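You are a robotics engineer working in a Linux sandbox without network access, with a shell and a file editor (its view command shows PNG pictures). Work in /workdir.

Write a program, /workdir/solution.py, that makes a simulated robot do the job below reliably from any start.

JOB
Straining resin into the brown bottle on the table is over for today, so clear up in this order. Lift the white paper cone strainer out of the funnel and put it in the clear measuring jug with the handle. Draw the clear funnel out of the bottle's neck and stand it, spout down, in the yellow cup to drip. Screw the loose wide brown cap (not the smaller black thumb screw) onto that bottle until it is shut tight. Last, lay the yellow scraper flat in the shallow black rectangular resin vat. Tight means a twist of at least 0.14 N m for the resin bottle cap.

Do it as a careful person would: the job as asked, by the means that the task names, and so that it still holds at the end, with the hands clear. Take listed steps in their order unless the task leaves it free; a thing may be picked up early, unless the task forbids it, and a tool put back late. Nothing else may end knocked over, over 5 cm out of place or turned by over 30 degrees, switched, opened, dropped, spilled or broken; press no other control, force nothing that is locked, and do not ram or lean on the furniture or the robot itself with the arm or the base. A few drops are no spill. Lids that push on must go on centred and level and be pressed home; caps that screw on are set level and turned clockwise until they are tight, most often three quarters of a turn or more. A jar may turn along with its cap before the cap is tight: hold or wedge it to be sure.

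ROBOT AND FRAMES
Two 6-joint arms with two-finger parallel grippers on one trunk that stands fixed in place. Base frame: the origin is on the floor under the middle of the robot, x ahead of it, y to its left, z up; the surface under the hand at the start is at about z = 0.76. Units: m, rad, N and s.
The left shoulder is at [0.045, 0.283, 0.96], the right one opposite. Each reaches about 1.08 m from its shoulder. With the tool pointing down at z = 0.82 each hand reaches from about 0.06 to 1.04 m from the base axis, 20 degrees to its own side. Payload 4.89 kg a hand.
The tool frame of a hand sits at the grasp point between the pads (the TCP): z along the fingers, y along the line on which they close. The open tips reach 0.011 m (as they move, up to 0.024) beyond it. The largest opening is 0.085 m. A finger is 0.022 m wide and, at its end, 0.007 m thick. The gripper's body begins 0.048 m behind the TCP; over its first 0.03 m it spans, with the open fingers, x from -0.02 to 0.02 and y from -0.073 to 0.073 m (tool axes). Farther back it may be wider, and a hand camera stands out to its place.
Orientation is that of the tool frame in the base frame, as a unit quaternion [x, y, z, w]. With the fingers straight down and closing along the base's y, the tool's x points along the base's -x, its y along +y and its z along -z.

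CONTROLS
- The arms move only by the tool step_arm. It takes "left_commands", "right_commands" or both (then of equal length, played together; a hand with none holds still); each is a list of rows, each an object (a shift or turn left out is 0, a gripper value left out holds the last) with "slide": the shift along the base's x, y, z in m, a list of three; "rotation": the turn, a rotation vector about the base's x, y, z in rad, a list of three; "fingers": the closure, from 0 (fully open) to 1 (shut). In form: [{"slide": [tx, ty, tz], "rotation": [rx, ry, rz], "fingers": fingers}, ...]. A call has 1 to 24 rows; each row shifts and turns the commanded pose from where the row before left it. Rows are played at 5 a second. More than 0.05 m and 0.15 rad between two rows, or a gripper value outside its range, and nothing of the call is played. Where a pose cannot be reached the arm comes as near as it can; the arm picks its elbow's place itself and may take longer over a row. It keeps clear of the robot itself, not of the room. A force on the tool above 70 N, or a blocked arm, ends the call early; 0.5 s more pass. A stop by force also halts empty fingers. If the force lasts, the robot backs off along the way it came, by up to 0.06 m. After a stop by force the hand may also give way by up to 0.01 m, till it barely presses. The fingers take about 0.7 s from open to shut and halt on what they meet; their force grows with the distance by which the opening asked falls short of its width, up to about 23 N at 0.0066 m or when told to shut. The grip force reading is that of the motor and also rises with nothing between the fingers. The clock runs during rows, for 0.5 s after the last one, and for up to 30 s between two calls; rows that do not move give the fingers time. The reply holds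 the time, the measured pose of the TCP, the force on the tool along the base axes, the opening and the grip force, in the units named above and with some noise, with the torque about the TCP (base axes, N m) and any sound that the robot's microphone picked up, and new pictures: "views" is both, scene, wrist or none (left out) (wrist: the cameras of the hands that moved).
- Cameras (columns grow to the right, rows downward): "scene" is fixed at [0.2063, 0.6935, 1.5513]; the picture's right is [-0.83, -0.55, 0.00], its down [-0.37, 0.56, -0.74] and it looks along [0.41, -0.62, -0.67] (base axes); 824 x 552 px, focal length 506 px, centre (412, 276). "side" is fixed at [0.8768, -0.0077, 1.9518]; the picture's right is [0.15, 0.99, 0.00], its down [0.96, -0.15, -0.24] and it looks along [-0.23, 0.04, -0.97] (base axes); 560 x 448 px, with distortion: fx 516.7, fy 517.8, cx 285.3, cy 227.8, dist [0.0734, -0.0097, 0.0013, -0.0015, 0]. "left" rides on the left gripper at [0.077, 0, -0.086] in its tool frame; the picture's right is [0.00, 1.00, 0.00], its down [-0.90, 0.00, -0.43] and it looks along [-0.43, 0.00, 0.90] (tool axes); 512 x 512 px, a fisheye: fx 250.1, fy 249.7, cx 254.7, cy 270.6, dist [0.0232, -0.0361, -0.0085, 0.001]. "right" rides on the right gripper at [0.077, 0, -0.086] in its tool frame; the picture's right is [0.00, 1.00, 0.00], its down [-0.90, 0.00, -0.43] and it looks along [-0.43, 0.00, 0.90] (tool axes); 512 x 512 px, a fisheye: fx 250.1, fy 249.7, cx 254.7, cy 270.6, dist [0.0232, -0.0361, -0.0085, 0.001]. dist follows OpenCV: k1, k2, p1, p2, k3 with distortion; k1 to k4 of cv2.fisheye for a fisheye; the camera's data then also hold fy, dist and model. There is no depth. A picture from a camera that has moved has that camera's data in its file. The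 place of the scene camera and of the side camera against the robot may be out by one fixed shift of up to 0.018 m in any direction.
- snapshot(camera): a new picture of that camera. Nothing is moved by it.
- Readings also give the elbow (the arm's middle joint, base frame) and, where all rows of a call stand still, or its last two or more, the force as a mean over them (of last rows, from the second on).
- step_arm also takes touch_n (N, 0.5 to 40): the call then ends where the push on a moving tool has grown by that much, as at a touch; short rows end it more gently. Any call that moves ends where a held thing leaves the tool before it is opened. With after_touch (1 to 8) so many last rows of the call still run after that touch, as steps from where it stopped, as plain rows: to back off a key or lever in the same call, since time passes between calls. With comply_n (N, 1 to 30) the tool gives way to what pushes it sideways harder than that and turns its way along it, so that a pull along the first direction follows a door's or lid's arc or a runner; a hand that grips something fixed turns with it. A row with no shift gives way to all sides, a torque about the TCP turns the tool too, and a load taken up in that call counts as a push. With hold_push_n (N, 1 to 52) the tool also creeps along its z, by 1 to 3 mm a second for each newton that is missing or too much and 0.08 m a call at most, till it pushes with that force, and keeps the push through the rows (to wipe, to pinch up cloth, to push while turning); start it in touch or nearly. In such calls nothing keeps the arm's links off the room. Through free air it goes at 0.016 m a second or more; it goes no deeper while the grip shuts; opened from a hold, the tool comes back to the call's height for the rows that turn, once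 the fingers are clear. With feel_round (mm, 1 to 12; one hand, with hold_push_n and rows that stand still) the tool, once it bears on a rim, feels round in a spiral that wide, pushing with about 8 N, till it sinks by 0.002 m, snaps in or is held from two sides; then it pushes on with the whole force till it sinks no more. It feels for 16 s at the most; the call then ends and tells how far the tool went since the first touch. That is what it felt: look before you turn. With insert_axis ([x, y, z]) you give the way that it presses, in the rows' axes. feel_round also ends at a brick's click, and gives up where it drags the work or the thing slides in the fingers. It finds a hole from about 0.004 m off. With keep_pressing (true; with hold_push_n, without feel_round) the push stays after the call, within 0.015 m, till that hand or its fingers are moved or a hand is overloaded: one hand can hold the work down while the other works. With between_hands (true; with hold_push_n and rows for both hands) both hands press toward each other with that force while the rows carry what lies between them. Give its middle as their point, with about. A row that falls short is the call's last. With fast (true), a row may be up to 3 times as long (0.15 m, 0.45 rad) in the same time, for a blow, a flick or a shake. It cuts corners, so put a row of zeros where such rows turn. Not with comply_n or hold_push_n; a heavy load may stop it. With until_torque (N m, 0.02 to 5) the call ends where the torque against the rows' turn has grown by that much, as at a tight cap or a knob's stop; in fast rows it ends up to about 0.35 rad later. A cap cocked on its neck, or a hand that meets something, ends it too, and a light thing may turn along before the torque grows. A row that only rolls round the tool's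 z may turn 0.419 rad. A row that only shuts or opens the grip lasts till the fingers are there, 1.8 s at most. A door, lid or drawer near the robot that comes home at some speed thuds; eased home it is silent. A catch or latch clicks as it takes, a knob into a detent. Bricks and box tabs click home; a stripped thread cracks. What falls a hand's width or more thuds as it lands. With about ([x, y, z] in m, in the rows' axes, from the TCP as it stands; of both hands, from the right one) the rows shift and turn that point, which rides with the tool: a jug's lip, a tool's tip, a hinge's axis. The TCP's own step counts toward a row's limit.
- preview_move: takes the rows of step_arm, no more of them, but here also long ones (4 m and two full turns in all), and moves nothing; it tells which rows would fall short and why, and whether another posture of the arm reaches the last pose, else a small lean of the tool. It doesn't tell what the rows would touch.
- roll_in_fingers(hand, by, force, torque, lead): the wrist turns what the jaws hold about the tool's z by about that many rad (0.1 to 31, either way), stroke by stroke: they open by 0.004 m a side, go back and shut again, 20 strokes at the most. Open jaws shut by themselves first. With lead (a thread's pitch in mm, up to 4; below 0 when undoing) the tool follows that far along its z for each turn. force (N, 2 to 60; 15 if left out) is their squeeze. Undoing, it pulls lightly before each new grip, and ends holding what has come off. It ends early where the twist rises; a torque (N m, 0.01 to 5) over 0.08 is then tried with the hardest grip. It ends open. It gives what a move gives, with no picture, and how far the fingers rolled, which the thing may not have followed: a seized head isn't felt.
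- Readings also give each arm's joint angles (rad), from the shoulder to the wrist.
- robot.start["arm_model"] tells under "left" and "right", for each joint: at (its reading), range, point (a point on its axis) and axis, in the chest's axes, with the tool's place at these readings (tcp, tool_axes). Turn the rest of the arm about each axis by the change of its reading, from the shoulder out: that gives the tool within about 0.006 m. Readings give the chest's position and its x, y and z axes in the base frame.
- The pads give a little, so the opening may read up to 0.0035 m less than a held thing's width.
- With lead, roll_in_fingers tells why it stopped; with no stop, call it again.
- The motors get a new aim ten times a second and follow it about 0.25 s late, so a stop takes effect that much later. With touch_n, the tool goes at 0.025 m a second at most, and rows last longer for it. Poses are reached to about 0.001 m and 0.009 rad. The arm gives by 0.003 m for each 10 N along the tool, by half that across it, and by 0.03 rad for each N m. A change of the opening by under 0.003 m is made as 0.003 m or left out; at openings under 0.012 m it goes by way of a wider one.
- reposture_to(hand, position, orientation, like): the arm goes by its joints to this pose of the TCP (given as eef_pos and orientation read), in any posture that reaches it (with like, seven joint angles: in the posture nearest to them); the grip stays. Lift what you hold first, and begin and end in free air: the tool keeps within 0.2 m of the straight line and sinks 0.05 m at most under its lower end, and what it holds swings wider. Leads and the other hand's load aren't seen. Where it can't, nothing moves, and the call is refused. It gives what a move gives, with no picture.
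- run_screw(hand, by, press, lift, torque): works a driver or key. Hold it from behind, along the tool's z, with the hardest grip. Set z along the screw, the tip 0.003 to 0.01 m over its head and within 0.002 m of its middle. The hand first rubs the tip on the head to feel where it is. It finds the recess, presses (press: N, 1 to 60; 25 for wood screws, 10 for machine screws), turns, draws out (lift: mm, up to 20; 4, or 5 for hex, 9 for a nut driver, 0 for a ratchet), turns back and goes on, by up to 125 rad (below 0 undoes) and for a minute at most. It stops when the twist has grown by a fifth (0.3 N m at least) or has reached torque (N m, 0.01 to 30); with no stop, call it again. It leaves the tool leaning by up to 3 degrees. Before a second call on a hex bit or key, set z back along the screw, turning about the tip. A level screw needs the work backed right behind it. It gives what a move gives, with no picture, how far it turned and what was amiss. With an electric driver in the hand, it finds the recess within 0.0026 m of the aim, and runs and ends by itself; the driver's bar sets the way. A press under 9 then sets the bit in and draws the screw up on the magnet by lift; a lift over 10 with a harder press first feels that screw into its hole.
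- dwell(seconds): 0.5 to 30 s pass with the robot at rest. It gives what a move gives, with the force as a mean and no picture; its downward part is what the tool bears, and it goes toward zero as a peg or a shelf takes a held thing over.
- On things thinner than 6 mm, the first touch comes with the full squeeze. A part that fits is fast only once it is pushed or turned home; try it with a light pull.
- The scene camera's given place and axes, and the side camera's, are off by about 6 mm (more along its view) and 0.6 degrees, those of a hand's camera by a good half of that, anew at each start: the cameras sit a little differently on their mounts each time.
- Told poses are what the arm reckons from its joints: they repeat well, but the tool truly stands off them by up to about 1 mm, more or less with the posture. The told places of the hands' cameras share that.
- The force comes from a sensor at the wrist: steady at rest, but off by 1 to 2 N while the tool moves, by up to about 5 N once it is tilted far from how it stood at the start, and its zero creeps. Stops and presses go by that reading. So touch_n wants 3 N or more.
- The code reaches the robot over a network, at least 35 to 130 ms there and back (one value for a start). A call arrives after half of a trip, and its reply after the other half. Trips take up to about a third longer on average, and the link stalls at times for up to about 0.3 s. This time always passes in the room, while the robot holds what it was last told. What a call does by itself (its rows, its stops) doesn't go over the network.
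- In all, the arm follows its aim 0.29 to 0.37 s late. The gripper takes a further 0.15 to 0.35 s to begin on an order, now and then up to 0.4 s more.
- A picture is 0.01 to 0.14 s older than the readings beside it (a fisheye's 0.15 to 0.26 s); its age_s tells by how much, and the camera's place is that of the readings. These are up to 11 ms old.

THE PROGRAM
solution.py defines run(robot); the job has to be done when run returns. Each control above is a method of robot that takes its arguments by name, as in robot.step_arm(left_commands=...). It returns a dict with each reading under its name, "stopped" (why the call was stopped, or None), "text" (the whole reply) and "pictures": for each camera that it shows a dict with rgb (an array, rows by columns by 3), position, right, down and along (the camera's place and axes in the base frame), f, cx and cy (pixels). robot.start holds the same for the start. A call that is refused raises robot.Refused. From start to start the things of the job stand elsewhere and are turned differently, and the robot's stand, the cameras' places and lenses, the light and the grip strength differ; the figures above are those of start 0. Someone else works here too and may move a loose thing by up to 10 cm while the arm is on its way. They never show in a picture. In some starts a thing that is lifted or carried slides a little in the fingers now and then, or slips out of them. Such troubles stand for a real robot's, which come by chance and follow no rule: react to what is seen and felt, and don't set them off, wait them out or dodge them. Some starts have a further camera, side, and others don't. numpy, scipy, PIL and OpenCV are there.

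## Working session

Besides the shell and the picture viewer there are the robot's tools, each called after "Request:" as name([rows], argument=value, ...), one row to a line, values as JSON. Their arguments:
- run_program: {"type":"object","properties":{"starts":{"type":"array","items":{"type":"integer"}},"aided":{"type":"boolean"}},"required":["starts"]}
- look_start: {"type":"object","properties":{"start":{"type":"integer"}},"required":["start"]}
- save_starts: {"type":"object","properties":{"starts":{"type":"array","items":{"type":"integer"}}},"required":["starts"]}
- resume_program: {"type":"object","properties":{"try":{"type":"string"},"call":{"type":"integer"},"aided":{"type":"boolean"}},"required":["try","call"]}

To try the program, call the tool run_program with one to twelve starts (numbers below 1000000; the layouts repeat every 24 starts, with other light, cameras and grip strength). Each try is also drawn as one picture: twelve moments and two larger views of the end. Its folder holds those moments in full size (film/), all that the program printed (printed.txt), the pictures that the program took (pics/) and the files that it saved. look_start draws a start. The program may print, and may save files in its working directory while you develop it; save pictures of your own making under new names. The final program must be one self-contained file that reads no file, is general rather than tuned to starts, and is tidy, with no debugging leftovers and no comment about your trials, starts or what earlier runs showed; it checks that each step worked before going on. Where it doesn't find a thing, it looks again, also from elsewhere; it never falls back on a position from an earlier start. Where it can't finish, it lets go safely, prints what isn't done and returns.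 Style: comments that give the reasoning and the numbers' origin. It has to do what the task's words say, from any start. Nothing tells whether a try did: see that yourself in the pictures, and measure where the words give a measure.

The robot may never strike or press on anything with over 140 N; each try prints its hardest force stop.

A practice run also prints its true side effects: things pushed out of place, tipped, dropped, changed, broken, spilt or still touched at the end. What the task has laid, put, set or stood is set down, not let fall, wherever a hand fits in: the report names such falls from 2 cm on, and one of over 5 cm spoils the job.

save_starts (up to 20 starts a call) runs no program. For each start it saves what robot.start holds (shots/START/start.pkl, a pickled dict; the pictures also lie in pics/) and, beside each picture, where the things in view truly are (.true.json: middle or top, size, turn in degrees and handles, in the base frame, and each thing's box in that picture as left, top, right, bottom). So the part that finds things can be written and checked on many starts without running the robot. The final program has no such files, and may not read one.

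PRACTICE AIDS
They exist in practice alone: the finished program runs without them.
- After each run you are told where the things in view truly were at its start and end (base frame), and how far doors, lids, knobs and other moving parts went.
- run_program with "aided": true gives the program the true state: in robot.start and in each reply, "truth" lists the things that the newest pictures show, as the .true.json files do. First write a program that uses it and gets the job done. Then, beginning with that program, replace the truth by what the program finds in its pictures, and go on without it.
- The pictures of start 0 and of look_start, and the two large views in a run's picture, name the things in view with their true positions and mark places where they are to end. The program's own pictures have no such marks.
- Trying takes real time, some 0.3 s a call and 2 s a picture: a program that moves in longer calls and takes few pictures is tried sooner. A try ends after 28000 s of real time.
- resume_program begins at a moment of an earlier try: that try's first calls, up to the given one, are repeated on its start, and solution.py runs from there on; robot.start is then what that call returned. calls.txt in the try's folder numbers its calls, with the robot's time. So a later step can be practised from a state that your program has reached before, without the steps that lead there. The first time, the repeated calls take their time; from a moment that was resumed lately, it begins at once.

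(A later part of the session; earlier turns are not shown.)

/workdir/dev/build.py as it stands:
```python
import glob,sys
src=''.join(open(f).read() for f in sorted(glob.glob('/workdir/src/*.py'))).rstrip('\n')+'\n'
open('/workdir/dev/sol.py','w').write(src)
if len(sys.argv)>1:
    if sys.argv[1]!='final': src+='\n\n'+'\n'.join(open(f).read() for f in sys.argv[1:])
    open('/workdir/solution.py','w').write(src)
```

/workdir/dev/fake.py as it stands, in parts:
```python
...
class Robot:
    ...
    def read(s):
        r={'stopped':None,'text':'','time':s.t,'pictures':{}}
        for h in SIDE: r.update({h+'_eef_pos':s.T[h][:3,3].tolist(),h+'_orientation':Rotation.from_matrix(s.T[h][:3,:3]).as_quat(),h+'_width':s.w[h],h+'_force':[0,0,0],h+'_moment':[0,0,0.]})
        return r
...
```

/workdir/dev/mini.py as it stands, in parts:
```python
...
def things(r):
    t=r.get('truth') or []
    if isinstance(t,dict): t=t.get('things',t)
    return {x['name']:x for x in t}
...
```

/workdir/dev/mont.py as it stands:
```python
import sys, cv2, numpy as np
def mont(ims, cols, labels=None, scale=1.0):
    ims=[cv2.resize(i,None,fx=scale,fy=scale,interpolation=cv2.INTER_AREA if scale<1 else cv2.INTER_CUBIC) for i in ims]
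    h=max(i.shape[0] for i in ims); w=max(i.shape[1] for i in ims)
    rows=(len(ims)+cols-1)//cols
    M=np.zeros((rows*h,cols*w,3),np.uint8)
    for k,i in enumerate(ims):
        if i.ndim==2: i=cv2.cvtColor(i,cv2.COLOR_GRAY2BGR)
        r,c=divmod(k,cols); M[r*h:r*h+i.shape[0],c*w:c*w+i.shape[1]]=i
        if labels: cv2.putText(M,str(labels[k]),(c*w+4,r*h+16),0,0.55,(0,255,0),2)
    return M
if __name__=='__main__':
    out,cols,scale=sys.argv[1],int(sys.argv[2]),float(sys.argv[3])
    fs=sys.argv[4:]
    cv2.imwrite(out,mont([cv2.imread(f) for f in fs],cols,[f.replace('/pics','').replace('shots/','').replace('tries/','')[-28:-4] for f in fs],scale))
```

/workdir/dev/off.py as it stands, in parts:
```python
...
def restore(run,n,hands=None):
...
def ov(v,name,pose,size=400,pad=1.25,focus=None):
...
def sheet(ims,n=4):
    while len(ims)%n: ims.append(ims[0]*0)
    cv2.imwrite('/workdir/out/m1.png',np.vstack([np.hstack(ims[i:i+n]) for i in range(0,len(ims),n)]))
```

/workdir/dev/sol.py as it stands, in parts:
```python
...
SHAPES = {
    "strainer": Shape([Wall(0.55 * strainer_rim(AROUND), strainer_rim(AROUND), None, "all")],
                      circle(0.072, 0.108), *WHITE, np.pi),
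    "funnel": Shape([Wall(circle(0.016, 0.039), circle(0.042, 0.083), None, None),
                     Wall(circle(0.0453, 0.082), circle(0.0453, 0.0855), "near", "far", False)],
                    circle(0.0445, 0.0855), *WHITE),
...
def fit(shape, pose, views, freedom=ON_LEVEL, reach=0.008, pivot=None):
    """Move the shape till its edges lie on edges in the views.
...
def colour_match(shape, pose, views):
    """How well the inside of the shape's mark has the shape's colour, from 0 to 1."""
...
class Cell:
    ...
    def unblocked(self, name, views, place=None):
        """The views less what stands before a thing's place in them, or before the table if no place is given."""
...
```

```bash
cd /workdir && cat src/10_geometry.py src/20_camera.py
```

```text
# ---------------------------------------------------------------------------------------------
# Geometry
# ---------------------------------------------------------------------------------------------

def norm(v):
    return np.linalg.norm(v, axis=-1)


def unit(v):
    return v / (norm(v)[..., None] + 1e-12)


def wrap(angle):
    return (angle + np.pi) % (2 * np.pi) - np.pi


def heading(angle):
    """Level unit vector(s) at that azimuth."""
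    angle = np.asarray(angle, float)
    return np.stack([np.cos(angle), np.sin(angle), 0 * angle], -1)


def azimuth(v):
    return np.arctan2(v[..., 1], v[..., 0])


def turn(rotation_vector):
    return Rotation.from_rotvec(rotation_vector).as_matrix()


def frame(position, axes=np.eye(3)):
    """A 4 x 4 rigid transform."""
    result = np.eye(4)
    result[:3, :3], result[:3, 3] = axes, position
    return result


def standing(x, y, yaw=0.0, z=TABLE):
    return frame([x, y, z], turn(yaw * UP))


def carry(transform, points):
    return points @ transform[:3, :3].T + transform[:3, 3]


def tilt_of(transform):
    return np.arccos(np.clip(transform[2, 2], -1, 1))


def block(xs, ys, zs, count=4):
    """Points that fill a box."""
    return np.stack(np.meshgrid(*(np.linspace(*span, count) for span in (xs, ys, zs))), -1).reshape(-1, 3)


def tip_reach(opening):
    """How far the finger tips stand beyond the TCP: 0.024 shut and 0.011 open, on links 0.057 long."""
    return 0.024 - 0.057 + np.sqrt(0.057 ** 2 - (opening / 2 - 0.006) ** 2)


# ---------------------------------------------------------------------------------------------
# Pictures
# ---------------------------------------------------------------------------------------------

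class View:
    """One fisheye picture of a hand's camera, with the place it was taken from."""

    FIELD = np.radians(62)      # the image circle ends 64 degrees off the axis

    def __init__(self, picture, tool, opening, mount):
        self.told_eye = np.array(picture["position"], float)
        self.told_axes = np.array([picture[name] for name in ("right", "down", "along")], float)
        self.focal = np.array([picture["f"], picture.get("fy", picture["f"])], float)
        self.centre = np.array([picture["cx"], picture["cy"]], float)
        self.lens = np.r_[np.array(picture["dist"], float)[3::-1], 1.0]
        self.set_mount(mount)
        # In logarithms, shade and exposure change only the first channel: brightness, redness, yellowness.
        logs = np.log(np.asarray(picture["rgb"], np.float32) + 8)
        colour = np.dstack([logs.mean(2), logs[..., 0] - logs[..., 1], logs[..., 1] - logs[..., 2]])
        self.colour = cv2.GaussianBlur(colour, (0, 0), 0.7)
        self.clear = np.ones(logs.shape[:2], np.uint8)
        tip, half = tip_reach(opening), opening / 2
        self.hide(carry(tool, block((-0.02, 0.02), (-0.035, 0.035), (-0.09, -0.059))))
        for side in (-1, 1):        # each finger: its pad, its two links and its knuckle
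            mirror = np.array([1, side, 1])
            pad = block((-0.011, 0.011), (half + 0.001, half + 0.008), (tip - 0.04, tip - 0.002))
            joint = block((-0.014, 0.014), (half + 0.002, half + 0.03), (tip - 0.06, tip - 0.044))
            knuckle = block((-0.018, 0.018), (0.012, 0.068), (-0.09, -0.066))
            self.hide(carry(tool, np.r_[pad, joint[joint[:, 1] < half + 0.015]] * mirror))
            self.hide(carry(tool, np.r_[joint, knuckle] * mirror))

    def set_mount(self, mount):
        """Correct the told place by a shift and a turn (six numbers) in the camera's own axes."""
        self.eye = self.told_eye + mount[:3] @ self.told_axes
        self.axes = turn(mount[3:]).T @ self.told_axes

    def hide(self, points):
        """Leave out the part of the picture that a convex body of these points covers."""
        pixels, off_axis = self.project(points)
        pixels = pixels[off_axis < 1.7]
        if len(pixels) > 2:
            hull = cv2.convexHull(pixels.round().astype(np.int32))
            cv2.fillConvexPoly(self.clear, hull, 0)
            cv2.polylines(self.clear, [hull], True, 0, 5)

    def without(self, bodies, spheres=()):
        """A copy of this view that leaves out convex bodies, each given by points, and spheres (x, y, z, radius)."""
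        other = copy.copy(self)
        other.clear = self.clear.copy()
        for points in bodies:
            other.hide(points)
        for sphere in spheres:
            across = np.linalg.svd([sphere[:3] - self.eye])[2][1:]
            other.hide(sphere[:3] + 1.1 * sphere[3] * heading(AROUND[::5])[:, :2] @ across)
        return other

    def project(self, points):
        """Pixels of points, and their angles off the camera's axis."""
        local = (points - self.eye) @ self.axes.T
        radius = np.hypot(local[..., 0], local[..., 1]) + 1e-9
        angle = np.arctan2(radius, local[..., 2])
        bent = angle * np.polyval(self.lens, np.minimum(angle, 1.2) ** 2)
        return local[..., :2] * (bent / radius)[..., None] * self.focal + self.centre, angle

    def on_level(self, pixels, z):
        """Where the rays of pixels meet the level z."""
        flat = (pixels - self.centre) / self.focal
        bent = angle = norm(flat) + 1e-9
        for _ in range(8):
            angle = bent / np.polyval(self.lens, angle ** 2)
        rays = np.c_[flat * (np.sin(angle) / bent)[:, None], np.cos(angle)] @ self.axes
        return self.eye + rays * ((z - self.eye[2]) / rays[:, 2])[:, None]

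    def at_pixels(self, pixels, image=None):
        """Colours at a 2-D array of pixels, and whether these show the room."""
        pixels = pixels.astype(np.float32)
        inside = norm((pixels - self.centre) / self.focal) < self.FIELD * np.polyval(self.lens, self.FIELD ** 2)
        shown = cv2.remap(self.clear, pixels, None, cv2.INTER_NEAREST) > 0
        return cv2.remap(self.colour if image is None else image, pixels, None, cv2.INTER_LINEAR), shown & inside

    def from_above(self, grid, z, image=None):
        """The picture laid onto the level z, and how sharply it shows each cell (0 where it doesn't, 1 at best)."""
        points = grid.coarse + z * UP
        rays = points - self.eye
        pixel_size = norm(rays) / self.focal[0] / np.sqrt(np.maximum(-unit(rays)[..., 2], 1e-6))
        colour, shown = self.at_pixels(grid.refine(self.project(points)[0]), image)
        sharpness = grid.refine(1 / (1 + (pixel_size / 0.002) ** 2))
        return colour, sharpness * cv2.erode(shown.astype(np.uint8), np.ones((5, 5)))


class Grid:
    """A raster over the table; rows run along x and columns along y."""

    COARSE = 4      # projection is smooth, so it is worked out for every fourth cell only

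    def __init__(self, area, step):
        self.step, self.origin = step, np.array([area[0], area[2]], float)
        counts = [int((area[k + 1] - area[k]) / step / self.COARSE) + 1 for k in (0, 2)]
        self.shape = (counts[0] * self.COARSE, counts[1] * self.COARSE)
        cells = np.stack(np.meshgrid(*map(np.arange, counts), indexing="ij"), -1)
        self.coarse = np.dstack([self.place((cells + 0.5) * self.COARSE - 0.5), np.zeros(counts)])

    def place(self, cells):
        return self.origin + np.asarray(cells) * self.step

    def cell(self, places):
        return (np.asarray(places)[..., :2] - self.origin) / self.step

    def refine(self, values):
        return cv2.resize(values.astype(np.float32), self.shape[::-1], interpolation=cv2.INTER_LINEAR)


def table_colour(views):
    """The table fills most of the work area, so its colour is the median there."""
    grid = Grid(WORK_AREA, 0.01)
    laid = [view.from_above(grid, TABLE) for view in views]
    return np.median(np.concatenate([colour[sharpness > 0.4] for colour, sharpness in laid]), 0)


def is_table(colour, table):
    """Where colours are the table's: its grain, gloss and shadows make it greyer or darker, but not another hue."""
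    bright, red, yellow = np.moveaxis(cv2.GaussianBlur(colour, (0, 0), 1.2), -1, 0)
    hue_off = abs(np.arctan2(yellow, red) - np.arctan2(table[2], table[1]))
    return (abs(red / table[1] - 1.05) < 0.55) & (hue_off < 0.33) & (bright < table[0] + 0.7)


def grain_matches(views, table, reach):
    """Pairs of pixels in two views that show the same bit of the table's grain, within reach cells of 1.5 mm."""
    grid, half = Grid(WORK_AREA, 0.0015), 18
    laid = []
    for view in views:
        colour, sharpness = view.from_above(grid, TABLE)
        bare = (sharpness > 0.3) & is_table(colour, table)
        grain = cv2.GaussianBlur(colour[..., 0], (0, 0), 1.0) - cv2.GaussianBlur(colour[..., 0], (0, 0), 6)
        laid.append((grain, cv2.blur(bare.astype(np.float32), (2 * half + 13,) * 2, borderType=0) > 0.95))
    matches, far = [], half + reach
    for a, (grain_a, bare_a) in enumerate(laid):
        for b, (grain_b, bare_b) in enumerate(laid[:a]):
            for i, j in np.argwhere((bare_a & bare_b)[far:-far:half, far:-far:half]) * half + far:
                score = cv2.matchTemplate(grain_b[i - far:i + far + 1, j - far:j + far + 1],
                                          grain_a[i - half:i + half + 1, j - half:j + half + 1], cv2.TM_CCOEFF_NORMED)
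                u, v = np.unravel_index(score.argmax(), score.shape)
                if score[u, v] < 0.6 or min(u, v) == 0 or max(u, v) == 2 * reach:
                    continue
                # A parabola through the peak gives its place, and how well it is fixed along and across the grain.
                s = score[u - 1:u + 2, v - 1:v + 2]
                mixed = (s[0, 2] + s[2, 0] - s[0, 0] - s[2, 2]) / 4
                bend = np.array([[2 * s[1, 1] - s[0, 1] - s[2, 1], mixed], [mixed, 2 * s[1, 1] - s[1, 0] - s[1, 2]]])
                if np.linalg.eigvalsh(bend)[0] > 1e-3:
                    shift = np.array([u, v]) - reach + np.linalg.solve(bend, [s[2, 1] - s[0, 1], s[1, 2] - s[1, 0]]) / 2
                    matches.append((a, b, views[a].project(np.r_[grid.place((i, j)), TABLE])[0],
                                    views[b].project(np.r_[grid.place((i, j) + shift), TABLE])[0],
                                    np.linalg.cholesky(bend / (1.05 - s[1, 1])).T))
    return matches


def calibrate(views, table):
    """Find how a camera really sits on its hand: all its pictures must put the table's grain in the same place."""
    mount = np.zeros(6)
    spread = np.r_[[0.004] * 3, [0.008] * 3]    # what is told of the mounts: some 4 mm and half a degree
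    for reach in (9, 3):
        matches = grain_matches(views, table, reach)
        if len(matches) < 20:
            break
        first, second, first_pixels, second_pixels, weights = map(np.array, zip(*matches))

        def misfit(trial):
            gaps = np.zeros((len(matches), 3))
            for k, view in enumerate(views):
                view.set_mount(trial)
                gaps[first == k] += view.on_level(first_pixels[first == k], TABLE)
                gaps[second == k] -= view.on_level(second_pixels[second == k], TABLE)
            return np.r_[np.einsum("nij,nj->ni", weights, gaps[:, :2] * 1000).ravel(), trial / spread]

        mount = least_squares(misfit, mount, loss="soft_l1", f_scale=0.3, x_scale=0.001).x
        for view in views:
            view.set_mount(mount)
    return mount
```

```bash
cd /workdir && cat src/30_shapes.py src/40_room.py
```

```text
# ---------------------------------------------------------------------------------------------
# The things, and how they are found
# ---------------------------------------------------------------------------------------------

AROUND = np.linspace(0, 2 * np.pi, 60, endpoint=False)


def circle(radius, z):
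    return radius * heading(AROUND) + z * UP


def polygon(corners, step=0.005):
    """Points about a step apart along a closed line through the corners."""
    corners = np.array(corners, float)
    return np.concatenate([a + (b - a) * (np.arange(n)[:, None] + 0.5) / n
                           for a, b in zip(corners, np.roll(corners, -1, 0)) for n in [int(norm(b - a) / step) + 1]])


def rectangle(x, y, z):
    return polygon([(x, y, z), (-x, y, z), (-x, -y, z), (x, -y, z)], 0.007)


def strainer_rim(angle):
    """The strainer's wavy rim, from its tip; the two ears lie at angles 0 and pi, where it dips."""
    angle = np.asarray(angle, float)
    radius = 0.0771 + 0.0031 * np.cos(2 * angle)
    height = 0.1151 - 0.0105 * np.cos(2 * angle) - 0.0013 * np.cos(4 * angle)
    return radius[..., None] * heading(angle) + height[..., None] * UP


class Wall:
    """A band between two closed counter-clockwise curves. Each curve shows as an edge "all" round, on the
    side "near" to the eye, on the "far" side, or not at all; a round band shows its two flanks too."""

    def __init__(self, lower, upper, lower_shows, upper_shows, flanks=True):
        self.lower, self.upper, self.shows, self.flanks = lower, upper, (lower_shows, upper_shows), flanks
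        self.along = unit(np.roll(upper, -1, 0) - np.roll(upper, 1, 0))
        self.outward = np.cross(self.along, upper - lower)

    def edges(self, eye):
        """Points on the edges that an eye sees, with the edges' directions."""
        facing = ((eye - self.upper) * self.outward).sum(1)
        seen = {"all": np.isfinite(facing), "near": facing > 0, "far": facing < 0, None: np.isnan(facing)}
        parts = [(curve[seen[shows]], self.along[seen[shows]])
                 for curve, shows in zip((self.lower, self.upper), self.shows)]
        for i in np.flatnonzero(facing * np.roll(facing, -1) < 0) if self.flanks else []:
            j = (i + 1) % len(facing)
            share = facing[i] / (facing[i] - facing[j])
            low, high = (curve[i] + share * (curve[j] - curve[i]) for curve in (self.lower, self.upper))
            steps = np.linspace(0.08, 0.92, int(norm(high - low) / 0.006) + 2)[:, None]
            parts.append((low + steps * (high - low), np.tile(unit(high - low), (len(steps), 1))))
        return parts


class Shape:
    """A thing's walls in its own frame (origin at its lowest middle point, z up), and how it looks.

    mark: a level curve that is sought from above. colour, spread: of what lies inside that curve, in the
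    channels of View.colour. period: the yaw after which it looks the same (0 if it is round).
    """

    def __init__(self, walls, mark, colour, spread, period=0.0):
        self.walls, self.mark, self.period = walls, mark, period
        self.colour, self.spread = np.array(colour, np.float32), np.array(spread, np.float32)
        self.points = np.concatenate([np.r_[wall.lower, wall.upper] for wall in walls])

    def edges(self, eye):
        parts = [part for wall in self.walls for part in wall.edges(eye)]
        return np.concatenate([part[0] for part in parts]), np.concatenate([part[1] for part in parts])

    def likeness(self, colour):
        return np.exp(-0.5 * (((colour - self.colour) / self.spread) ** 2).sum(-1))


def scraper_shape():
    """A thin blade 0.042 wide that runs into a handle 0.023 wide and 0.01 high; x points to the handle's end."""
    half = [(0.0705, 0.003, 0.008), (0.0675, 0.0085, 0.008), (0.060, 0.0113, 0.008), (0.003, 0.0113, 0.008),
            (-0.022, 0.0085, 0.004), (-0.040, 0.0185, 0.002), (-0.0705, 0.021, 0.001)]
    top = polygon(half + [(x, -y, z) for x, y, z in half[::-1]], 0.004)
    return Shape([Wall(top * [1, 1, 0.2], top, "near", "far", False)], top * [1, 1, 0] + 0.005 * UP,
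                 (5.3, 0.05, 0.5), (0.6, 0.14, 0.25), 2 * np.pi)


# Sizes and colours were measured from close pictures of the things.
WHITE = (5.45, 0.0, 0.0), (0.45, 0.12, 0.14)
BOTTLE_WALLS = [Wall(circle(0.0375, 0.003), circle(0.0375, 0.123), "near", None),         # body
                Wall(circle(0.0187, 0.145), circle(0.0185, 0.166), None, None),           # neck
                Wall(circle(0.016, 0.15), circle(0.016, 0.168), None, "all", False)]      # mouth
SHAPES = {
    "strainer": Shape([Wall(0.55 * strainer_rim(AROUND), strainer_rim(AROUND), None, "all")],
                      circle(0.072, 0.108), *WHITE, np.pi),
    "funnel": Shape([Wall(circle(0.016, 0.039), circle(0.042, 0.083), None, None),
                     Wall(circle(0.0453, 0.082), circle(0.0453, 0.0855), "near", "far", False)],
                    circle(0.0445, 0.0855), *WHITE),
    "bottle": Shape(BOTTLE_WALLS, circle(0.0375, 0.123), (4.2, 0.22, 0.1), (0.6, 0.14, 0.12)),
    "jug": Shape([Wall(circle(0.0485, 0.002), circle(0.0595, 0.145), "all", "all")], circle(0.0595, 0.145),
                 (4.85, 0.26, 0.14), (0.5, 0.16, 0.13)),
    "cup": Shape([Wall(circle(0.027, 0.0), circle(0.0365, 0.1), "near", "all")], circle(0.0365, 0.1),
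                 (5.0, 0.19, 0.93), (0.8, 0.18, 0.4)),
    "cap": Shape([Wall(circle(0.0215, 0.0), circle(0.0212, 0.0215), "near", "all")], circle(0.0212, 0.0215),
                 (4.25, 0.25, 0.15), (0.5, 0.12, 0.11)),
    "vat": Shape([Wall(rectangle(0.082, 0.054, 0.0), rectangle(0.082, 0.054, 0.026), "near", "far", False),
                  Wall(rectangle(0.076, 0.048, 0.004), rectangle(0.076, 0.048, 0.026), "far", "near", False)],
                 rectangle(0.074, 0.045, 0.012), (5.0, 0.0, -0.06), (0.7, 0.14, 0.18), np.pi),
    "scraper": scraper_shape(),
}
CONTRAST = np.array([1.0, 2.0, 2.0], np.float32)    # the table's grain is mostly in brightness, so hue counts double

# How far a fit may move a thing from where it began: three shifts, then three turns.
ON_LEVEL = np.array([0.05, 0.05, 1e-5, 1e-5, 1e-5, 1.0])
LOOSE = np.array([0.01, 0.01, 0.006, 0.1, 0.1, 0.5])
IN_GRIP = np.array([0.004, 0.001, 0.004, 0.02, 0.1, 0.02])      # in the tool's axes: between flat pads it can slide and pivot


def moved(pose, change, pivot):
    """A pose after a change that is given in the frame pivot."""
    return pivot @ frame(change[:3], turn(change[3:])) @ np.linalg.inv(pivot) @ pose


def edge_evidence(shape, pose, pivot, view, reach):
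    """For each edge point of the shape in a view: where edges lie across it within reach (offsets in pixels),
    how clear they are (0 to 1), how the point moves across with the pose, and how many pixels reach is."""
    points, directions = shape.edges(carry(np.linalg.inv(pose), view.eye))
    pixels = view.project(carry(pose, points))[0]
    along = unit(view.project(carry(pose, points + 1e-4 * directions))[0] - pixels)
    across = along[:, ::-1] * [1, -1]
    span = max(2.5, min(reach * view.focal[0] / norm(pose[:3, 3] - view.eye), 20))
    offsets = np.arange(-23, 24.0)
    lines = [view.at_pixels(pixels[:, None] + offsets[:, None] * across[:, None] + shift * along[:, None])
             for shift in (-1.3, 0, 1.3)]       # three lines side by side play down edges that run askew
    profile = sum(colour for colour, _ in lines) / 3
    shown = ndimage.minimum_filter1d(lines[1][1], 5, 1)
    step = norm((profile[:, 2:] - profile[:, :-2]) * CONTRAST)
    before, here, after = step[:, :-2], step[:, 1:-1], step[:, 2:]
    peaks = (here > before) & (here >= after) & shown[:, 2:-2] & (abs(offsets[2:-2]) <= span + 1)
    where = offsets[2:-2] + peaks * 0.5 * (after - before) / np.maximum(2 * here - before - after, 1e-6)
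    clearness = peaks * here ** 2 / (here ** 2 + 0.12 ** 2)     # 0.12 is about twice the step of the grain
    nudged = [view.project(carry(moved(pose, 1e-4 * axis, pivot), points))[0] for axis in np.eye(6)]
    motion = ((nudged - pixels) * across).sum(2).T / 1e-4
    keep = shown[:, 23]
    return where[keep], clearness[keep], motion[keep], np.full(keep.sum(), span)


def fit(shape, pose, views, freedom=ON_LEVEL, reach=0.008, pivot=None):
    """Move the shape till its edges lie on edges in the views.

    Returns the pose, and the share of its visible edges that the views bear out.
    """
    if pivot is None:
        pivot, freedom = pose, freedom * [1, 1, 1, 1, 1, 1 if shape.period else 1e-5]
    start, total = pose, np.zeros(6)
    for share in (1.0, 0.5, 0.2):
        evidence = [edge_evidence(shape, pose, pivot, view, share * reach) for view in views]
        where, clearness, motion, span = map(np.concatenate, zip(*evidence))
        if len(where) < 15:
            return start, 0.0
        change = np.zeros(6)
        for narrowing in (0.6, 0.5, 0.4, 0.3, 0.25, 0.2):
            # Each point leans to the edges near it, softly at first; one with no clear edge near counts little.
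            width = np.maximum(span * narrowing, 0.8)[:, None]
            pull = clearness * np.exp(-0.5 * ((where - (motion @ change)[:, None]) / width) ** 2)
            pull /= pull.sum(1, keepdims=True) + 0.3
            weights = pull.sum(1)
            change = np.linalg.solve(motion.T @ (motion * weights[:, None]) + np.diag(8 / freedom ** 2),
                                     motion.T @ (pull * where).sum(1) - 8 * total / freedom ** 2)
        pose, total = moved(pose, change, pivot), total + change
    near = abs(where - (motion @ change)[:, None]) < 1.5
    return pose, float((clearness * near).max(1).mean())


def colour_match(shape, pose, views):
    """How well the inside of the shape's mark has the shape's colour, from 0 to 1."""
    inside = carry(pose, np.stack([shape.mark[::3] * [share, share, 1] for share in (0.3, 0.7)]))
    found = [shape.likeness(colour[shown]) for view in views
             for colour, shown in [view.at_pixels(view.project(inside)[0])]]
    found = np.concatenate(found)
    return float(found.mean()) if len(found) > 8 else 0.0


def candidates(shape, views, area, base, count):
    """The likeliest poses of a shape that stands upright at height base, by its mark's edge and colour.

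    Laid onto the mark's level, all views show the mark in the same place, while things at other heights blur.
    """
    grid = Grid(area, 0.002)
    edges, likeness, weight = (np.zeros(grid.shape, kind) for kind in (np.complex64, np.float32, np.float32))
    for view in views:
        colour, sharpness = view.from_above(grid, base + shape.mark[0, 2])
        smooth = cv2.GaussianBlur(colour * CONTRAST, (0, 0), 0.8)
        # Squared as complex numbers, gradients keep their line and lose their sign.
        slope = ((cv2.Sobel(smooth, -1, 0, 1) + 1j * cv2.Sobel(smooth, -1, 1, 0)) ** 2).sum(2) / 16
        edges += sharpness * slope / (abs(slope) + 0.12 ** 2)
        likeness += sharpness * shape.likeness(colour)
        weight += sharpness
    edges, likeness = (field / (weight + 0.05) for field in (edges, likeness))
    half = int(norm(shape.mark[:, :2]).max() / grid.step) + 3
    yaws = np.arange(0, shape.period + 1e-6, np.radians(6)) if shape.period and np.ptp(norm(shape.mark)) > 1e-6 else [0]
    scores = []
    for yaw in yaws:
        curve = carry(standing(0, 0, yaw), shape.mark)[:, :2] / grid.step + half
        along = unit(np.roll(curve, -1, 0) - np.roll(curve, 1, 0))
        line = np.zeros((2 * half + 1,) * 2, np.complex64)
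        np.add.at(line, tuple(curve.round().astype(int).T), -(along @ [1, 1j]) ** 2 / len(curve))
        inside = cv2.fillPoly(np.zeros(line.shape, np.float32), [curve[:, ::-1].round().astype(np.int32)], 1)
        outline = sum(cv2.filter2D(part(edges).copy(), -1, part(line).copy(), borderType=0)
                      for part in (np.real, np.imag))
        scores.append(np.maximum(outline, 0) * cv2.filter2D(likeness, -1, inside / inside.sum(), borderType=0))
    best, turned = np.max(scores, 0), np.argmax(scores, 0)
    peaks = np.argwhere((best == ndimage.maximum_filter(best, 11)) & (best > 0.3 * best.max()) & (best > 0.01))
    peaks = sorted(map(tuple, peaks), key=lambda cell: -best[cell])[:count]
    return [standing(*grid.place(cell), yaws[turned[cell]], base) for cell in peaks]


def find(name, views, base=TABLE, near=(0.0, 0.0), far=np.inf):
    """The best pose for a thing no farther than far from a place, and a score: its edges' support times its colour's match."""
    shape, best = SHAPES[name], (None, 0.0)
    reach = far + norm(shape.mark[:, :2]).max() + 0.02
    area = np.clip(np.repeat(near, 2) + np.array([-reach, reach] * 2), *np.repeat(np.reshape(WORK_AREA, (2, 2)).T, 2, 1))
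    for guess in candidates(shape, views, area, base, 4):
        for yaw in np.arange(4) * np.pi / 4 if name == "strainer" else [0]:
            pose, support = fit(shape, guess @ standing(0, 0, yaw, 0), views)
            score = support * colour_match(shape, pose, views)
            if score > best[1] and norm(pose[:2, 3] - near) < far:
                best = pose, score
    return best


# ---------------------------------------------------------------------------------------------
# What else stands in the way
# ---------------------------------------------------------------------------------------------

def clutter_heights(views, table):
    """How high other things may stand on the table, as (grid, heights).

    Space through which any view shows the bare table is empty. What is left over, from the table up,
    holds the things, and errs on the safe side.
    """
    grid = Grid(WORK_AREA, 0.005)
    masks = [is_table(view.colour, table).astype(np.float32) for view in views]
    heights, solid = np.zeros(grid.shape), None
    for level in np.arange(0.005, 0.24, 0.01):
        bare, seen = np.zeros(grid.shape), np.zeros(grid.shape)
        for view, mask in zip(views, masks):
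            share, sharpness = view.from_above(grid, TABLE + level, mask)
            bare += (sharpness > 0.02) & (share > 0.9)
            seen += sharpness > 0.02
        if solid is None:
            # The floor round the table is not bare table either, but nothing stands there.
            top = np.argwhere(ndimage.binary_opening(bare > 0.6 * seen, iterations=4))[:, ::-1].astype(np.int32)
            top = cv2.fillConvexPoly(np.zeros(grid.shape, np.uint8), cv2.convexHull(top), 1)
            solid = np.maximum.accumulate(ndimage.binary_erosion(top, iterations=4), 0)
        solid &= ndimage.binary_opening((seen > 0) & (bare == 0))
        heights[solid] = level + 0.005
    return grid, heights


# The work lamp's white shade hangs over the table, at the height of the wrists: a cone with its rim down.
LAMP = Shape([Wall(circle(0.187, 0.0), circle(0.045, 0.14), "near", None)], circle(0.187, 0.0), *WHITE)
LAMP_RIM = 1.20


def find_lamp(views):
    """The pose of the lamp's shade (None if none is seen): a cone that is white inside its flanks, and not outside."""
    places = np.stack(np.meshgrid(np.arange(0.8, 1.35, 0.015), np.arange(-0.7, 0.7, 0.015), [LAMP_RIM]), -1)
    places = places.reshape(-1, 3)
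    heights, shares = (np.ravel(a) for a in np.meshgrid(np.linspace(0.02, 0.12, 5), np.linspace(-1, 1, 8)))
    radii = np.interp(heights, [0, 0.14], [0.187, 0.045])
    total = np.zeros(len(places))
    for view in views:
        across = unit(np.cross(places - view.eye, UP))[:, None]
        for sign, offsets in ((1, shares * (radii - 0.015)), (-1, np.sign(shares) * (radii + 0.03))):
            colour, shown = view.at_pixels(view.project(places[:, None] + offsets[:, None] * across
                                                        + heights[:, None] * UP)[0])
            total += sign * ((LAMP.likeness(colour) - 0.5) * shown).mean(1)
    pose, support = fit(LAMP, frame(places[total.argmax()]), views, ON_LEVEL + [0, 0, 0.01, 0, 0, 0], 0.03)
    return pose if support > 0.3 else None


# Solids that enclose each thing, in its own frame: lower radius, upper radius, from z, to z, and half the
# length and width of a rectangle that the round section is swept over. The jug's takes in its handle, at any yaw.
BULK = {
    "strainer": [(0.006, 0.093, 0.0, 0.125, 0, 0)],
    "funnel": [(0.007, 0.007, 0.0, 0.025, 0, 0), (0.009, 0.048, 0.025, 0.086, 0, 0)],
    "bottle": [(0.0375, 0.0375, 0.0, 0.135, 0, 0), (0.022, 0.022, 0.135, 0.173, 0, 0)],
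    "jug": [(0.085, 0.1, 0.0, 0.145, 0, 0)],
    "cup": [(0.028, 0.037, 0.0, 0.1, 0, 0)],
    "cap": [(0.0215, 0.0215, 0.0, 0.022, 0, 0)],
    "vat": [(0.01, 0.01, 0.0, 0.027, 0.08, 0.045)],
    "scraper": [(0.011, 0.011, 0.0, 0.01, 0.06, 0.008)],
    "lamp": [(0.19, 0.05, 0.0, 0.15, 0, 0), (0.05, 0.05, -0.09, 0.0, 0, 0)],
    "lamp stand": [(0.02, 0.02, -0.07, 0.0, 0.15, 0.25)],
}


def bulk_points(name, extra=0.0):
    """Points on the outside of a thing's bulk, grown by extra."""
    round_about = heading(AROUND[2::5])
    return np.concatenate([round_about * (radius + extra) + np.sign(round_about) * [x, y, 0] + z * UP
                           for low, high, bottom, top, x, y in BULK[name]
                           for radius, z in ((low, bottom), ((low + high) / 2, (bottom + top) / 2), (high, top + extra))])


def bulk_distance(name, pose, points):
    """Signed distance of points from a thing's bulk."""
    local = (points - pose[:3, 3]) @ pose[:3, :3]
    nearest = np.inf
    for low, high, bottom, top, x, y in BULK[name]:
        out = np.hypot(np.maximum(abs(local[..., 0]) - x, 0), np.maximum(abs(local[..., 1]) - y, 0))
        up, tall, flare = local[..., 2] - bottom, top - bottom, high - low
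        past_end = abs(up - tall / 2) - tall / 2
        to_end = np.hypot(np.maximum(out - np.where(up < tall / 2, low, high), 0), past_end)
        share = np.clip(((out - low) * flare + up * tall) / (flare ** 2 + tall ** 2), 0, 1)
        past_flank = out - low - share * flare
        distance = np.minimum(to_end, np.hypot(past_flank, up - share * tall))
        nearest = np.minimum(nearest, np.where((past_flank < 0) & (past_end < 0), -distance, distance))
    return nearest


class Clutter:
    """Distances from the things on the table that are no part of the job."""

    CELL = 0.01

    def __init__(self, grid, heights):
        self.origin = np.r_[grid.origin + grid.step / 2, TABLE + self.CELL / 2]
        heights = heights.reshape(len(heights) // 2, 2, -1, 2).max((1, 3))
        solid = (heights[..., None] > (np.arange(36) + 0.5) * self.CELL) & (heights[..., None] > 0.015)
        solid[-1, -1, 0] = True         # a far corner, so that distances are defined on a bare table too
        outside, inside = (ndimage.distance_transform_edt(part) for part in (~solid, solid))
        self.field = np.where(solid, 0.5 - inside, outside - 0.5) * self.CELL

    def distance(self, points):
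        return ndimage.map_coordinates(self.field, np.moveaxis((points - self.origin) / self.CELL, -1, 0),
                                       order=1, mode="nearest")
```

```bash
cd /workdir && cat src/50_arm.py; cat dev/fake.py dev/fk.sh
```

```text
# ---------------------------------------------------------------------------------------------
# The arms' shape and reach
# ---------------------------------------------------------------------------------------------
# A hand's pose is six numbers: the TCP, a yaw about the vertical, and the fingers' lean from straight down
# (its direction in the yawed axes times its angle). Going straight between two poses of equal lean keeps a
# held thing upright, and since the yaw is not wrapped, it never takes the last joint through its stop.

DOWN = np.diag([-1.0, 1.0, -1.0])
CAMERA = np.array([0.077, 0.0, -0.086])     # in the tool frame, as given
CAMERA_LEAN = 0.445                         # of its axis towards the fingers, as given


def leaning(lean):
    return turn(np.stack([lean[..., 1], -lean[..., 0], 0 * lean[..., 0]], -1))


def tools_of(poses):
    """Tool frames (n, 4, 4) of poses (n, 6)."""
    poses = np.atleast_2d(poses)
    tools = np.tile(np.eye(4), (len(poses), 1, 1))
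    tools[:, :3, :3] = turn(poses[:, 3:4] * UP) @ leaning(poses[:, 4:]) @ DOWN
    tools[:, :3, 3] = poses[:, :3]
    return tools


def tool_of(pose):
    return tools_of(pose)[0]


class Posture:
    """Where an arm's joints lie for tool frames (n, 4, 4), elbow up. Lengths are those of arm_model."""

    def __init__(self, hand, tools):
        side, pointing = SIDE[hand], tools[:, :3, 2]
        self.base = np.array([0.06, side * 0.42, 0.96])
        self.wrist = tools[:, :3, 3] - 0.242 * pointing
        out = norm((self.wrist - self.base)[:, :2])
        # The forearm swings in an upright plane, and the wrist stands 0.134 off it, towards the robot's middle.
        self.plane = azimuth(self.wrist - self.base) + side * np.arcsin(np.minimum(0.134 / out, 1))
        self.outward = side * heading(self.plane + np.pi / 2)
        stub = unit(np.cross(pointing, side * self.outward))
        self.bend = self.wrist - 0.1 * stub
        self.fore = self.bend + 0.134 * self.outward
        span, direction = norm(self.fore - self.base), unit(self.fore - self.base)
        along = (0.425 ** 2 - 0.392 ** 2 + span ** 2) / (2 * span)
        rise = np.sqrt(np.maximum(0.425 ** 2 - along ** 2, 0))
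        self.elbow = self.base + along[:, None] * direction + rise[:, None] * np.cross(direction, side * self.outward)
        self.roll = np.arctan2((np.cross(stub, tools[:, :3, 0]) * pointing).sum(1), -(stub * tools[:, :3, 0]).sum(1))
        # Room left before the arm is stretched or folded, or the wrist's axes line up; scaled like a clearance.
        self.slack = np.min([2 * (0.808 - span), span - 0.22, out - 0.2,
                             0.3 * (0.93 - abs((pointing * self.outward).sum(1)))], 0)


def poses_of(hand, tools):
    """Poses (n, 6) of tool frames, with the yaw that the last joint can take."""
    tools = np.reshape(tools, (-1, 4, 4))
    pointing, posture = tools[:, :3, 2], Posture(hand, tools)
    angle = np.arccos(np.clip(-pointing[:, 2], -1, 1))
    upright = np.swapaxes(leaning(angle[:, None] * unit(pointing[:, :2])), 1, 2) @ tools[:, :3, :3] @ DOWN
    yaw = posture.plane + posture.roll + wrap(azimuth(upright[:, :, 0]) - posture.plane - posture.roll)
    return np.c_[tools[:, :3, 3], yaw, angle[:, None] * heading(azimuth(pointing) - yaw)[:, :2]]


def shifted(poses, shift):
    """Poses moved by a shift in the base frame."""
    return poses + np.concatenate([shift, np.zeros(np.shape(shift))], -1)


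def backed(poses, distance):
    """Poses drawn back along the fingers."""
    return shifted(poses, -distance * tools_of(poses)[:, :3, 2].reshape(np.shape(poses)[:-1] + (3,)))


# Spheres (x, y, z, radius in the tool frame) round the gripper's body, its camera and the block opposite.
GRIPPER = np.array([(0, 0.05, -0.075, 0.021), (0, -0.05, -0.075, 0.021), (0, 0, -0.09, 0.038), (0, 0, -0.125, 0.04),
                    (0, 0, -0.16, 0.04), (0.083, 0.008, -0.1, 0.025), (0.083, -0.008, -0.1, 0.025),
                    (0.05, 0, -0.115, 0.02), (-0.04, 0, -0.104, 0.026)])


def finger_spheres(opening):
    tip, half = tip_reach(opening), opening / 2
    return np.array([(0, side * (half + out), tip - back, radius) for side in (-1, 1)
                     for out, back, radius in ((0.004, 0.01, 0.011), (0.006, 0.03, 0.012), (0.015, 0.052, 0.018))])


class Body:
    """Spheres (n, k, 4) that enclose an arm at n poses: its links, its gripper, and its fingers with their load."""

    def __init__(self, hand, poses, opening, load=np.zeros((0, 3))):
        poses = np.atleast_2d(poses)
        tools = tools_of(poses)
        arm = Posture(hand, tools)
        shoulder, upper_end = (point - 0.138 * arm.outward for point in (arm.base, arm.elbow))

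        def link(a, b, count, radius):
            centres = np.linspace(a, b, count, axis=1)
            return np.dstack([centres, np.full(centres.shape[:2], radius)])

        def on_tool(spheres):
            centres = np.einsum("nij,kj->nki", tools[:, :3, :3], spheres[:, :3]) + tools[:, None, :3, 3]
            return np.dstack([centres, np.tile(spheres[:, 3], (len(poses), 1))])

        self.forearm = link(arm.elbow, arm.fore, 8, 0.05)
        self.links = np.hstack([link(shoulder, upper_end, 6, 0.062), link(upper_end, arm.elbow, 3, 0.065), self.forearm,
                                link(arm.fore + 0.015 * arm.outward, arm.bend, 4, 0.046),
                                link(arm.bend + 0.15 * (arm.bend - arm.wrist), arm.wrist, 3, 0.046),
                                link(arm.wrist - 0.018 * tools[:, :3, 2], arm.wrist + 0.05 * tools[:, :3, 2], 3, 0.044)])
        self.gripper = on_tool(GRIPPER)
        self.front = on_tool(np.r_[finger_spheres(opening), np.c_[load, np.full(len(load), 0.002)]])
        self.all = np.hstack([self.links, self.gripper, self.front])
        roll = poses[:, 3] - arm.plane
        roll += wrap(arm.roll - roll)
        self.slack = np.minimum(arm.slack, 0.3 * (2.98 - abs(roll)))        # the last joint stops at 3.05


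def gap(first, second):
    """The least gap between two sets of spheres, for each of n poses."""
    a, b = first[..., :3], second[..., :3]
    squares = (a ** 2).sum(2)[:, :, None] + (b ** 2).sum(2)[:, None] - 2 * a @ np.swapaxes(b, 1, 2)
    return (np.sqrt(np.maximum(squares, 0)) - first[:, :, None, 3] - second[:, None, :, 3]).min((1, 2))


def crowding(clearance):
    """What a clearance costs in choosing between ways: nothing from 0.05 on, 1 at nought, and steeply more below."""
    return (np.maximum(0.05 - clearance, 0) / 0.05) ** 2 + BLOCKED * (clearance < 0) * (1 - clearance)


BLOCKED = 100.0


def spaced(corners, step, swing):
    """Poses along straight lines through the corners, no more than a step and a swing apart."""
    result = [corners[0]]
    for a, b in zip(corners, corners[1:]):
        need = max(norm(b[:3] - a[:3]) / step, (abs(b[3] - a[3]) + norm(b[4:] - a[4:])) / swing)
        result.extend(np.linspace(a, b, int(need) + 2)[1:])
    return np.array(result)


"kinematic stand-in: checks planning on all layouts. usage: fake.py [-v] [-m seed] layouts..."
exec(open('/workdir/dev/off.py').read())
REF={'resin bottle cap':(0.879,-0.089),'plate thumb screw':(0.941,-0.011),'alcohol wash tub':(0.765,-0.512),'build plate':(0.919,0.226),'small easel':(0.852,0.442),'printer hood':(1.137,-0.055),'spray trigger':(0.871,-0.466),'wash tub lid':(0.765,-0.512),'printed plaque':(0.853,0.441),'printer home button':(1.002,0.216),'crumpled paper towel':(0.892,0.259),'printer carriage':(1.136,0.233)}
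KNOWN={16:(.05,0),14:(-.05,.05),7:(0,.05),15:(.05,0),6:(.05,0),2:(-.05,0)}
def stand(k):
    T=U.truth(k); d=[np.array(T[n]['centre'][:2])-REF[n] for n in REF if n in T and 'centre' in T[n]]
    for f in glob.glob(f'/workdir/runs/*_start{k}/survey.pkl'): d.append(pickle.load(open(f,'rb'))[0]['lamp'][:2,3]-[1.032,-0.193])
    d=[np.array(KNOWN[k])] if k in KNOWN else d
    return np.median(d,0) if d else None
# true furniture in start 0: x,y,yaw,hx,hy,top
BOX={'tub':(0.765,-0.512,0,0.067,0.08,0.866),'spray':(0.89,-0.476,0,0.035,0.035,0.97),'plate':(0.919,0.226,-75,0.07,0.04,0.79),'knob':(0.919,0.226,-75,0.025,0.03,0.848),'easel':(0.852,0.442,-121,0.043,0.03,0.882),'printer':(1.10,0.22,-78,0.115,0.10,0.92),'hood':(1.137,-0.055,-67,0.1,0.085,1.02),'screw':(0.941,-0.011,0,0.012,0.012,0.78)}
for n,b in BOX.items(): BULK['_'+n]=[(1e-4,1e-4,0,b[5]-0.76,b[3],b[4])]
SV=pickle.load(open('/workdir/runs/014_start0/survey.pkl','rb'))
class Robot:
    class Refused(Exception): pass
    def __init__(s,d):
        s.T={h:tool_of(np.array([0.56,SIDE[h]*0.2,1.13,1.3*SIDE[h],0.15,0])) for h in SIDE}; s.w={h:0.085 for h in SIDE}; s.t=0; s.n=0; s.start=s.read(); s.d=d; s.worst={}
    def read(s):
        r={'stopped':None,'text':'','time':s.t,'pictures':{}}
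        for h in SIDE: r.update({h+'_eef_pos':s.T[h][:3,3].tolist(),h+'_orientation':Rotation.from_matrix(s.T[h][:3,:3]).as_quat(),h+'_width':s.w[h],h+'_force':[0,0,0],h+'_moment':[0,0,0.]})
        return r
    def step_arm(s,**k):
        s.n+=1; s.t+=0.6
        for h in SIDE:
            tools=[]
            for r in k.get(h+'_commands',[]):
                sl,ro=np.array(r.get('slide',[0,0,0.])),np.array(r.get('rotation',[0,0,0.])); assert norm(sl)<0.05 and norm(ro)<0.42,r; s.t+=0.2
                s.T[h]=frame(s.T[h][:3,3]+sl,turn(ro)@s.T[h][:3,:3]); tools.append(s.T[h])
                if 'fingers' in r:
                    s.w[h]=min(0.085,(1-r['fingers'])*0.087)
                    if r['fingers']==1:
                        n=min([n for n in ('strainer','funnel','cap','scraper','bottle') if n in s.job.things],key=lambda n:norm(carry(s.job.things[n],SHAPES[n].points[::1])-s.T[h][:3,3]).min()+(0.0 if n!='bottle' else -0.03*(s.T[h][2,2]>-0.6)))
                        s.w[h]={'strainer':.003,'funnel':.003,'cap':.0425,'scraper':.021,'bottle':.075}[n]
            if tools:
                B=s.job.body(h,poses_of(h,np.array(tools)),s.w[h]).all
                for n,b in BOX.items(): s.worst[n]=min(s.worst.get(n,1),(bulk_distance('_'+n,standing(b[0]+s.d[0],b[1]+s.d[1],np.radians(b[2])),B[...,:3])-B[...,3]).min())
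                for n in ('lamp','jug'):
                    if not(n=='jug' and s.job.stage=='move_strainer'): s.worst[n]=min(s.worst.get(n,1),(bulk_distance(n,s.job.things[n],B[...,:3])-B[...,3]).min())
                s.worst['arm']=min(s.worst.get('arm',1),gap(B,s.job.body(OTHER[h]).all).min())
        return s.read()
    def dwell(s,seconds): s.t+=seconds; return s.read()
    def roll_in_fingers(s,**k): return {**s.read(),'stopped':'torque asked','fingers rolled':7.8,'text':'fingers rolled: 7.8'}
class FJ(Job):
    def look(s,*h): return []
    def spot(s,*a,**k): return True
    def check_load(s,*a,**k): return 1
    def funnel_seated(s,*a): return True
    def move_strainer(s): s.move('strainer')
    def move_funnel(s): s.move('funnel')
    def lay_scraper(s): s.move('scraper')
    def clear_hands(s): [s.park(h) for h in SIDE]
def setup(k,seed=None):
    d=stand(k); d=np.zeros(2) if d is None else d; W=U.world(k); r=Robot(d); j=FJ(r); r.job=j
    j.things={'lamp':standing(*(d+[1.032,-0.193]),0,1.2),'lamp stand':standing(*(d+[1.202,-0.193]),0,1.2),'strainer':standing(*W['bottle'],W['syaw'],0.917),'cup':standing(*W['cup']),'jug':standing(*W['jug']),'vat':standing(*W['vat'],W['vyaw']),'scraper':standing(*W['scraper'],W['cyaw']),'cap':standing(*(d+[0.879,-0.089]))}
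    j.things['funnel']=standing(*W['bottle'],W['syaw'],0.891); j.things['bottle']=standing(*W['bottle']); j.clutter=Clutter.__new__(Clutter); j.clutter.field,j.clutter.origin=SV[1],SV[2]+[*d,0]
    if seed is not None:
        g=np.random.default_rng(seed*100+k)
        for n in ('cup','jug','vat','scraper','cap'):
            for _ in range(20):
                p=frame(g.uniform(0.04,0.1)*heading(g.uniform(0,7)))@j.things[n]; P=carry(p,bulk_points(n))
                if p[0,3]>0.46+d[0] and min(bulk_distance(o,q,P).min() for o,q in j.things.items() if o!=n)>0.02 and min(bulk_distance('_'+o,standing(b[0]+d[0],b[1]+d[1],np.radians(b[2])),P).min() for o,b in BOX.items())>0.02: j.things[n]=p; break
    return r,j
if __name__=='__main__':
    A=sys.argv[1:]; seed=None
    if A and A[0]=='-m': seed=int(A[1]); A=A[2:]
    for k in map(int,A or range(24)):
        r,j=setup(k,seed); info=[]; t=time.time()
        pp=j.plan_pick; j.plan_pick=lambda n,*a,**kw:(lambda o:(info.append(f'{n[:3]} {str(o[1])[0]} {o[0]:.1f}'),o)[1])(pp(n,*a,**kw))
        ph=j.plan_hold; j.plan_hold=lambda h:(lambda o:(info.append(f'h{h[0]} {o[0]:.1f}/{norm(o[3]):.2f}'),o)[1])(ph(h))
        try:
            for st in ('move_strainer','move_funnel','close_bottle','lay_scraper','clear_hands'): j.stage=st; getattr(j,st)()
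        except Trouble as e: info.append(f'!! {st}: {e}')
        print(k,'' if stand(k) is not None else '?',*info,'|',' '.join(f'{n}:{v*1000:.0f}' for n,v in r.worst.items() if v<0.03),f'| {r.t:.0f}s cpu{time.time()-t:.0f}',flush=True)
cd /workdir; (python dev/fake.py $* $(seq 0 11) > /tmp/a.txt 2>&1 &  sleep 2; python dev/fake.py $* $(seq 12 23) > /tmp/b.txt 2>&1; wait); cat /tmp/a.txt /tmp/b.txt | grep -v '^$'
```

```bash
cd /workdir && cat > /tmp/a.py <<'E'
exec(open('/workdir/dev/off.py').read())
ims=[]
for run,n in (('019_start2',26),('019_start2',28),('019_start3',40),('019_start6',27)):
    j,V=restore(run,n); p=j.things['jug']
    for v in j.unblocked('jug',V,p):
        q,s=fit(SHAPES['jug'],p,[v]); print(run,n,v.hand,round(s,2),round(colour_match(SHAPES['jug'],q,[v]),2))
        ims.append(ov(v,'jug',p,360,1.5))
sheet(ims)
E
python /tmp/a.py
```

```text
019_start2 26 left 0.71 0.32
019_start2 26 right 0.66 0.0
019_start2 28 left 0.7 0.0
019_start2 28 right 0.53 0.0
019_start3 40 left 0.58 0.0
019_start3 40 right 0.58 0.52
019_start6 27 left 0.38 0.0
019_start6 27 right 0.55 0.0
```

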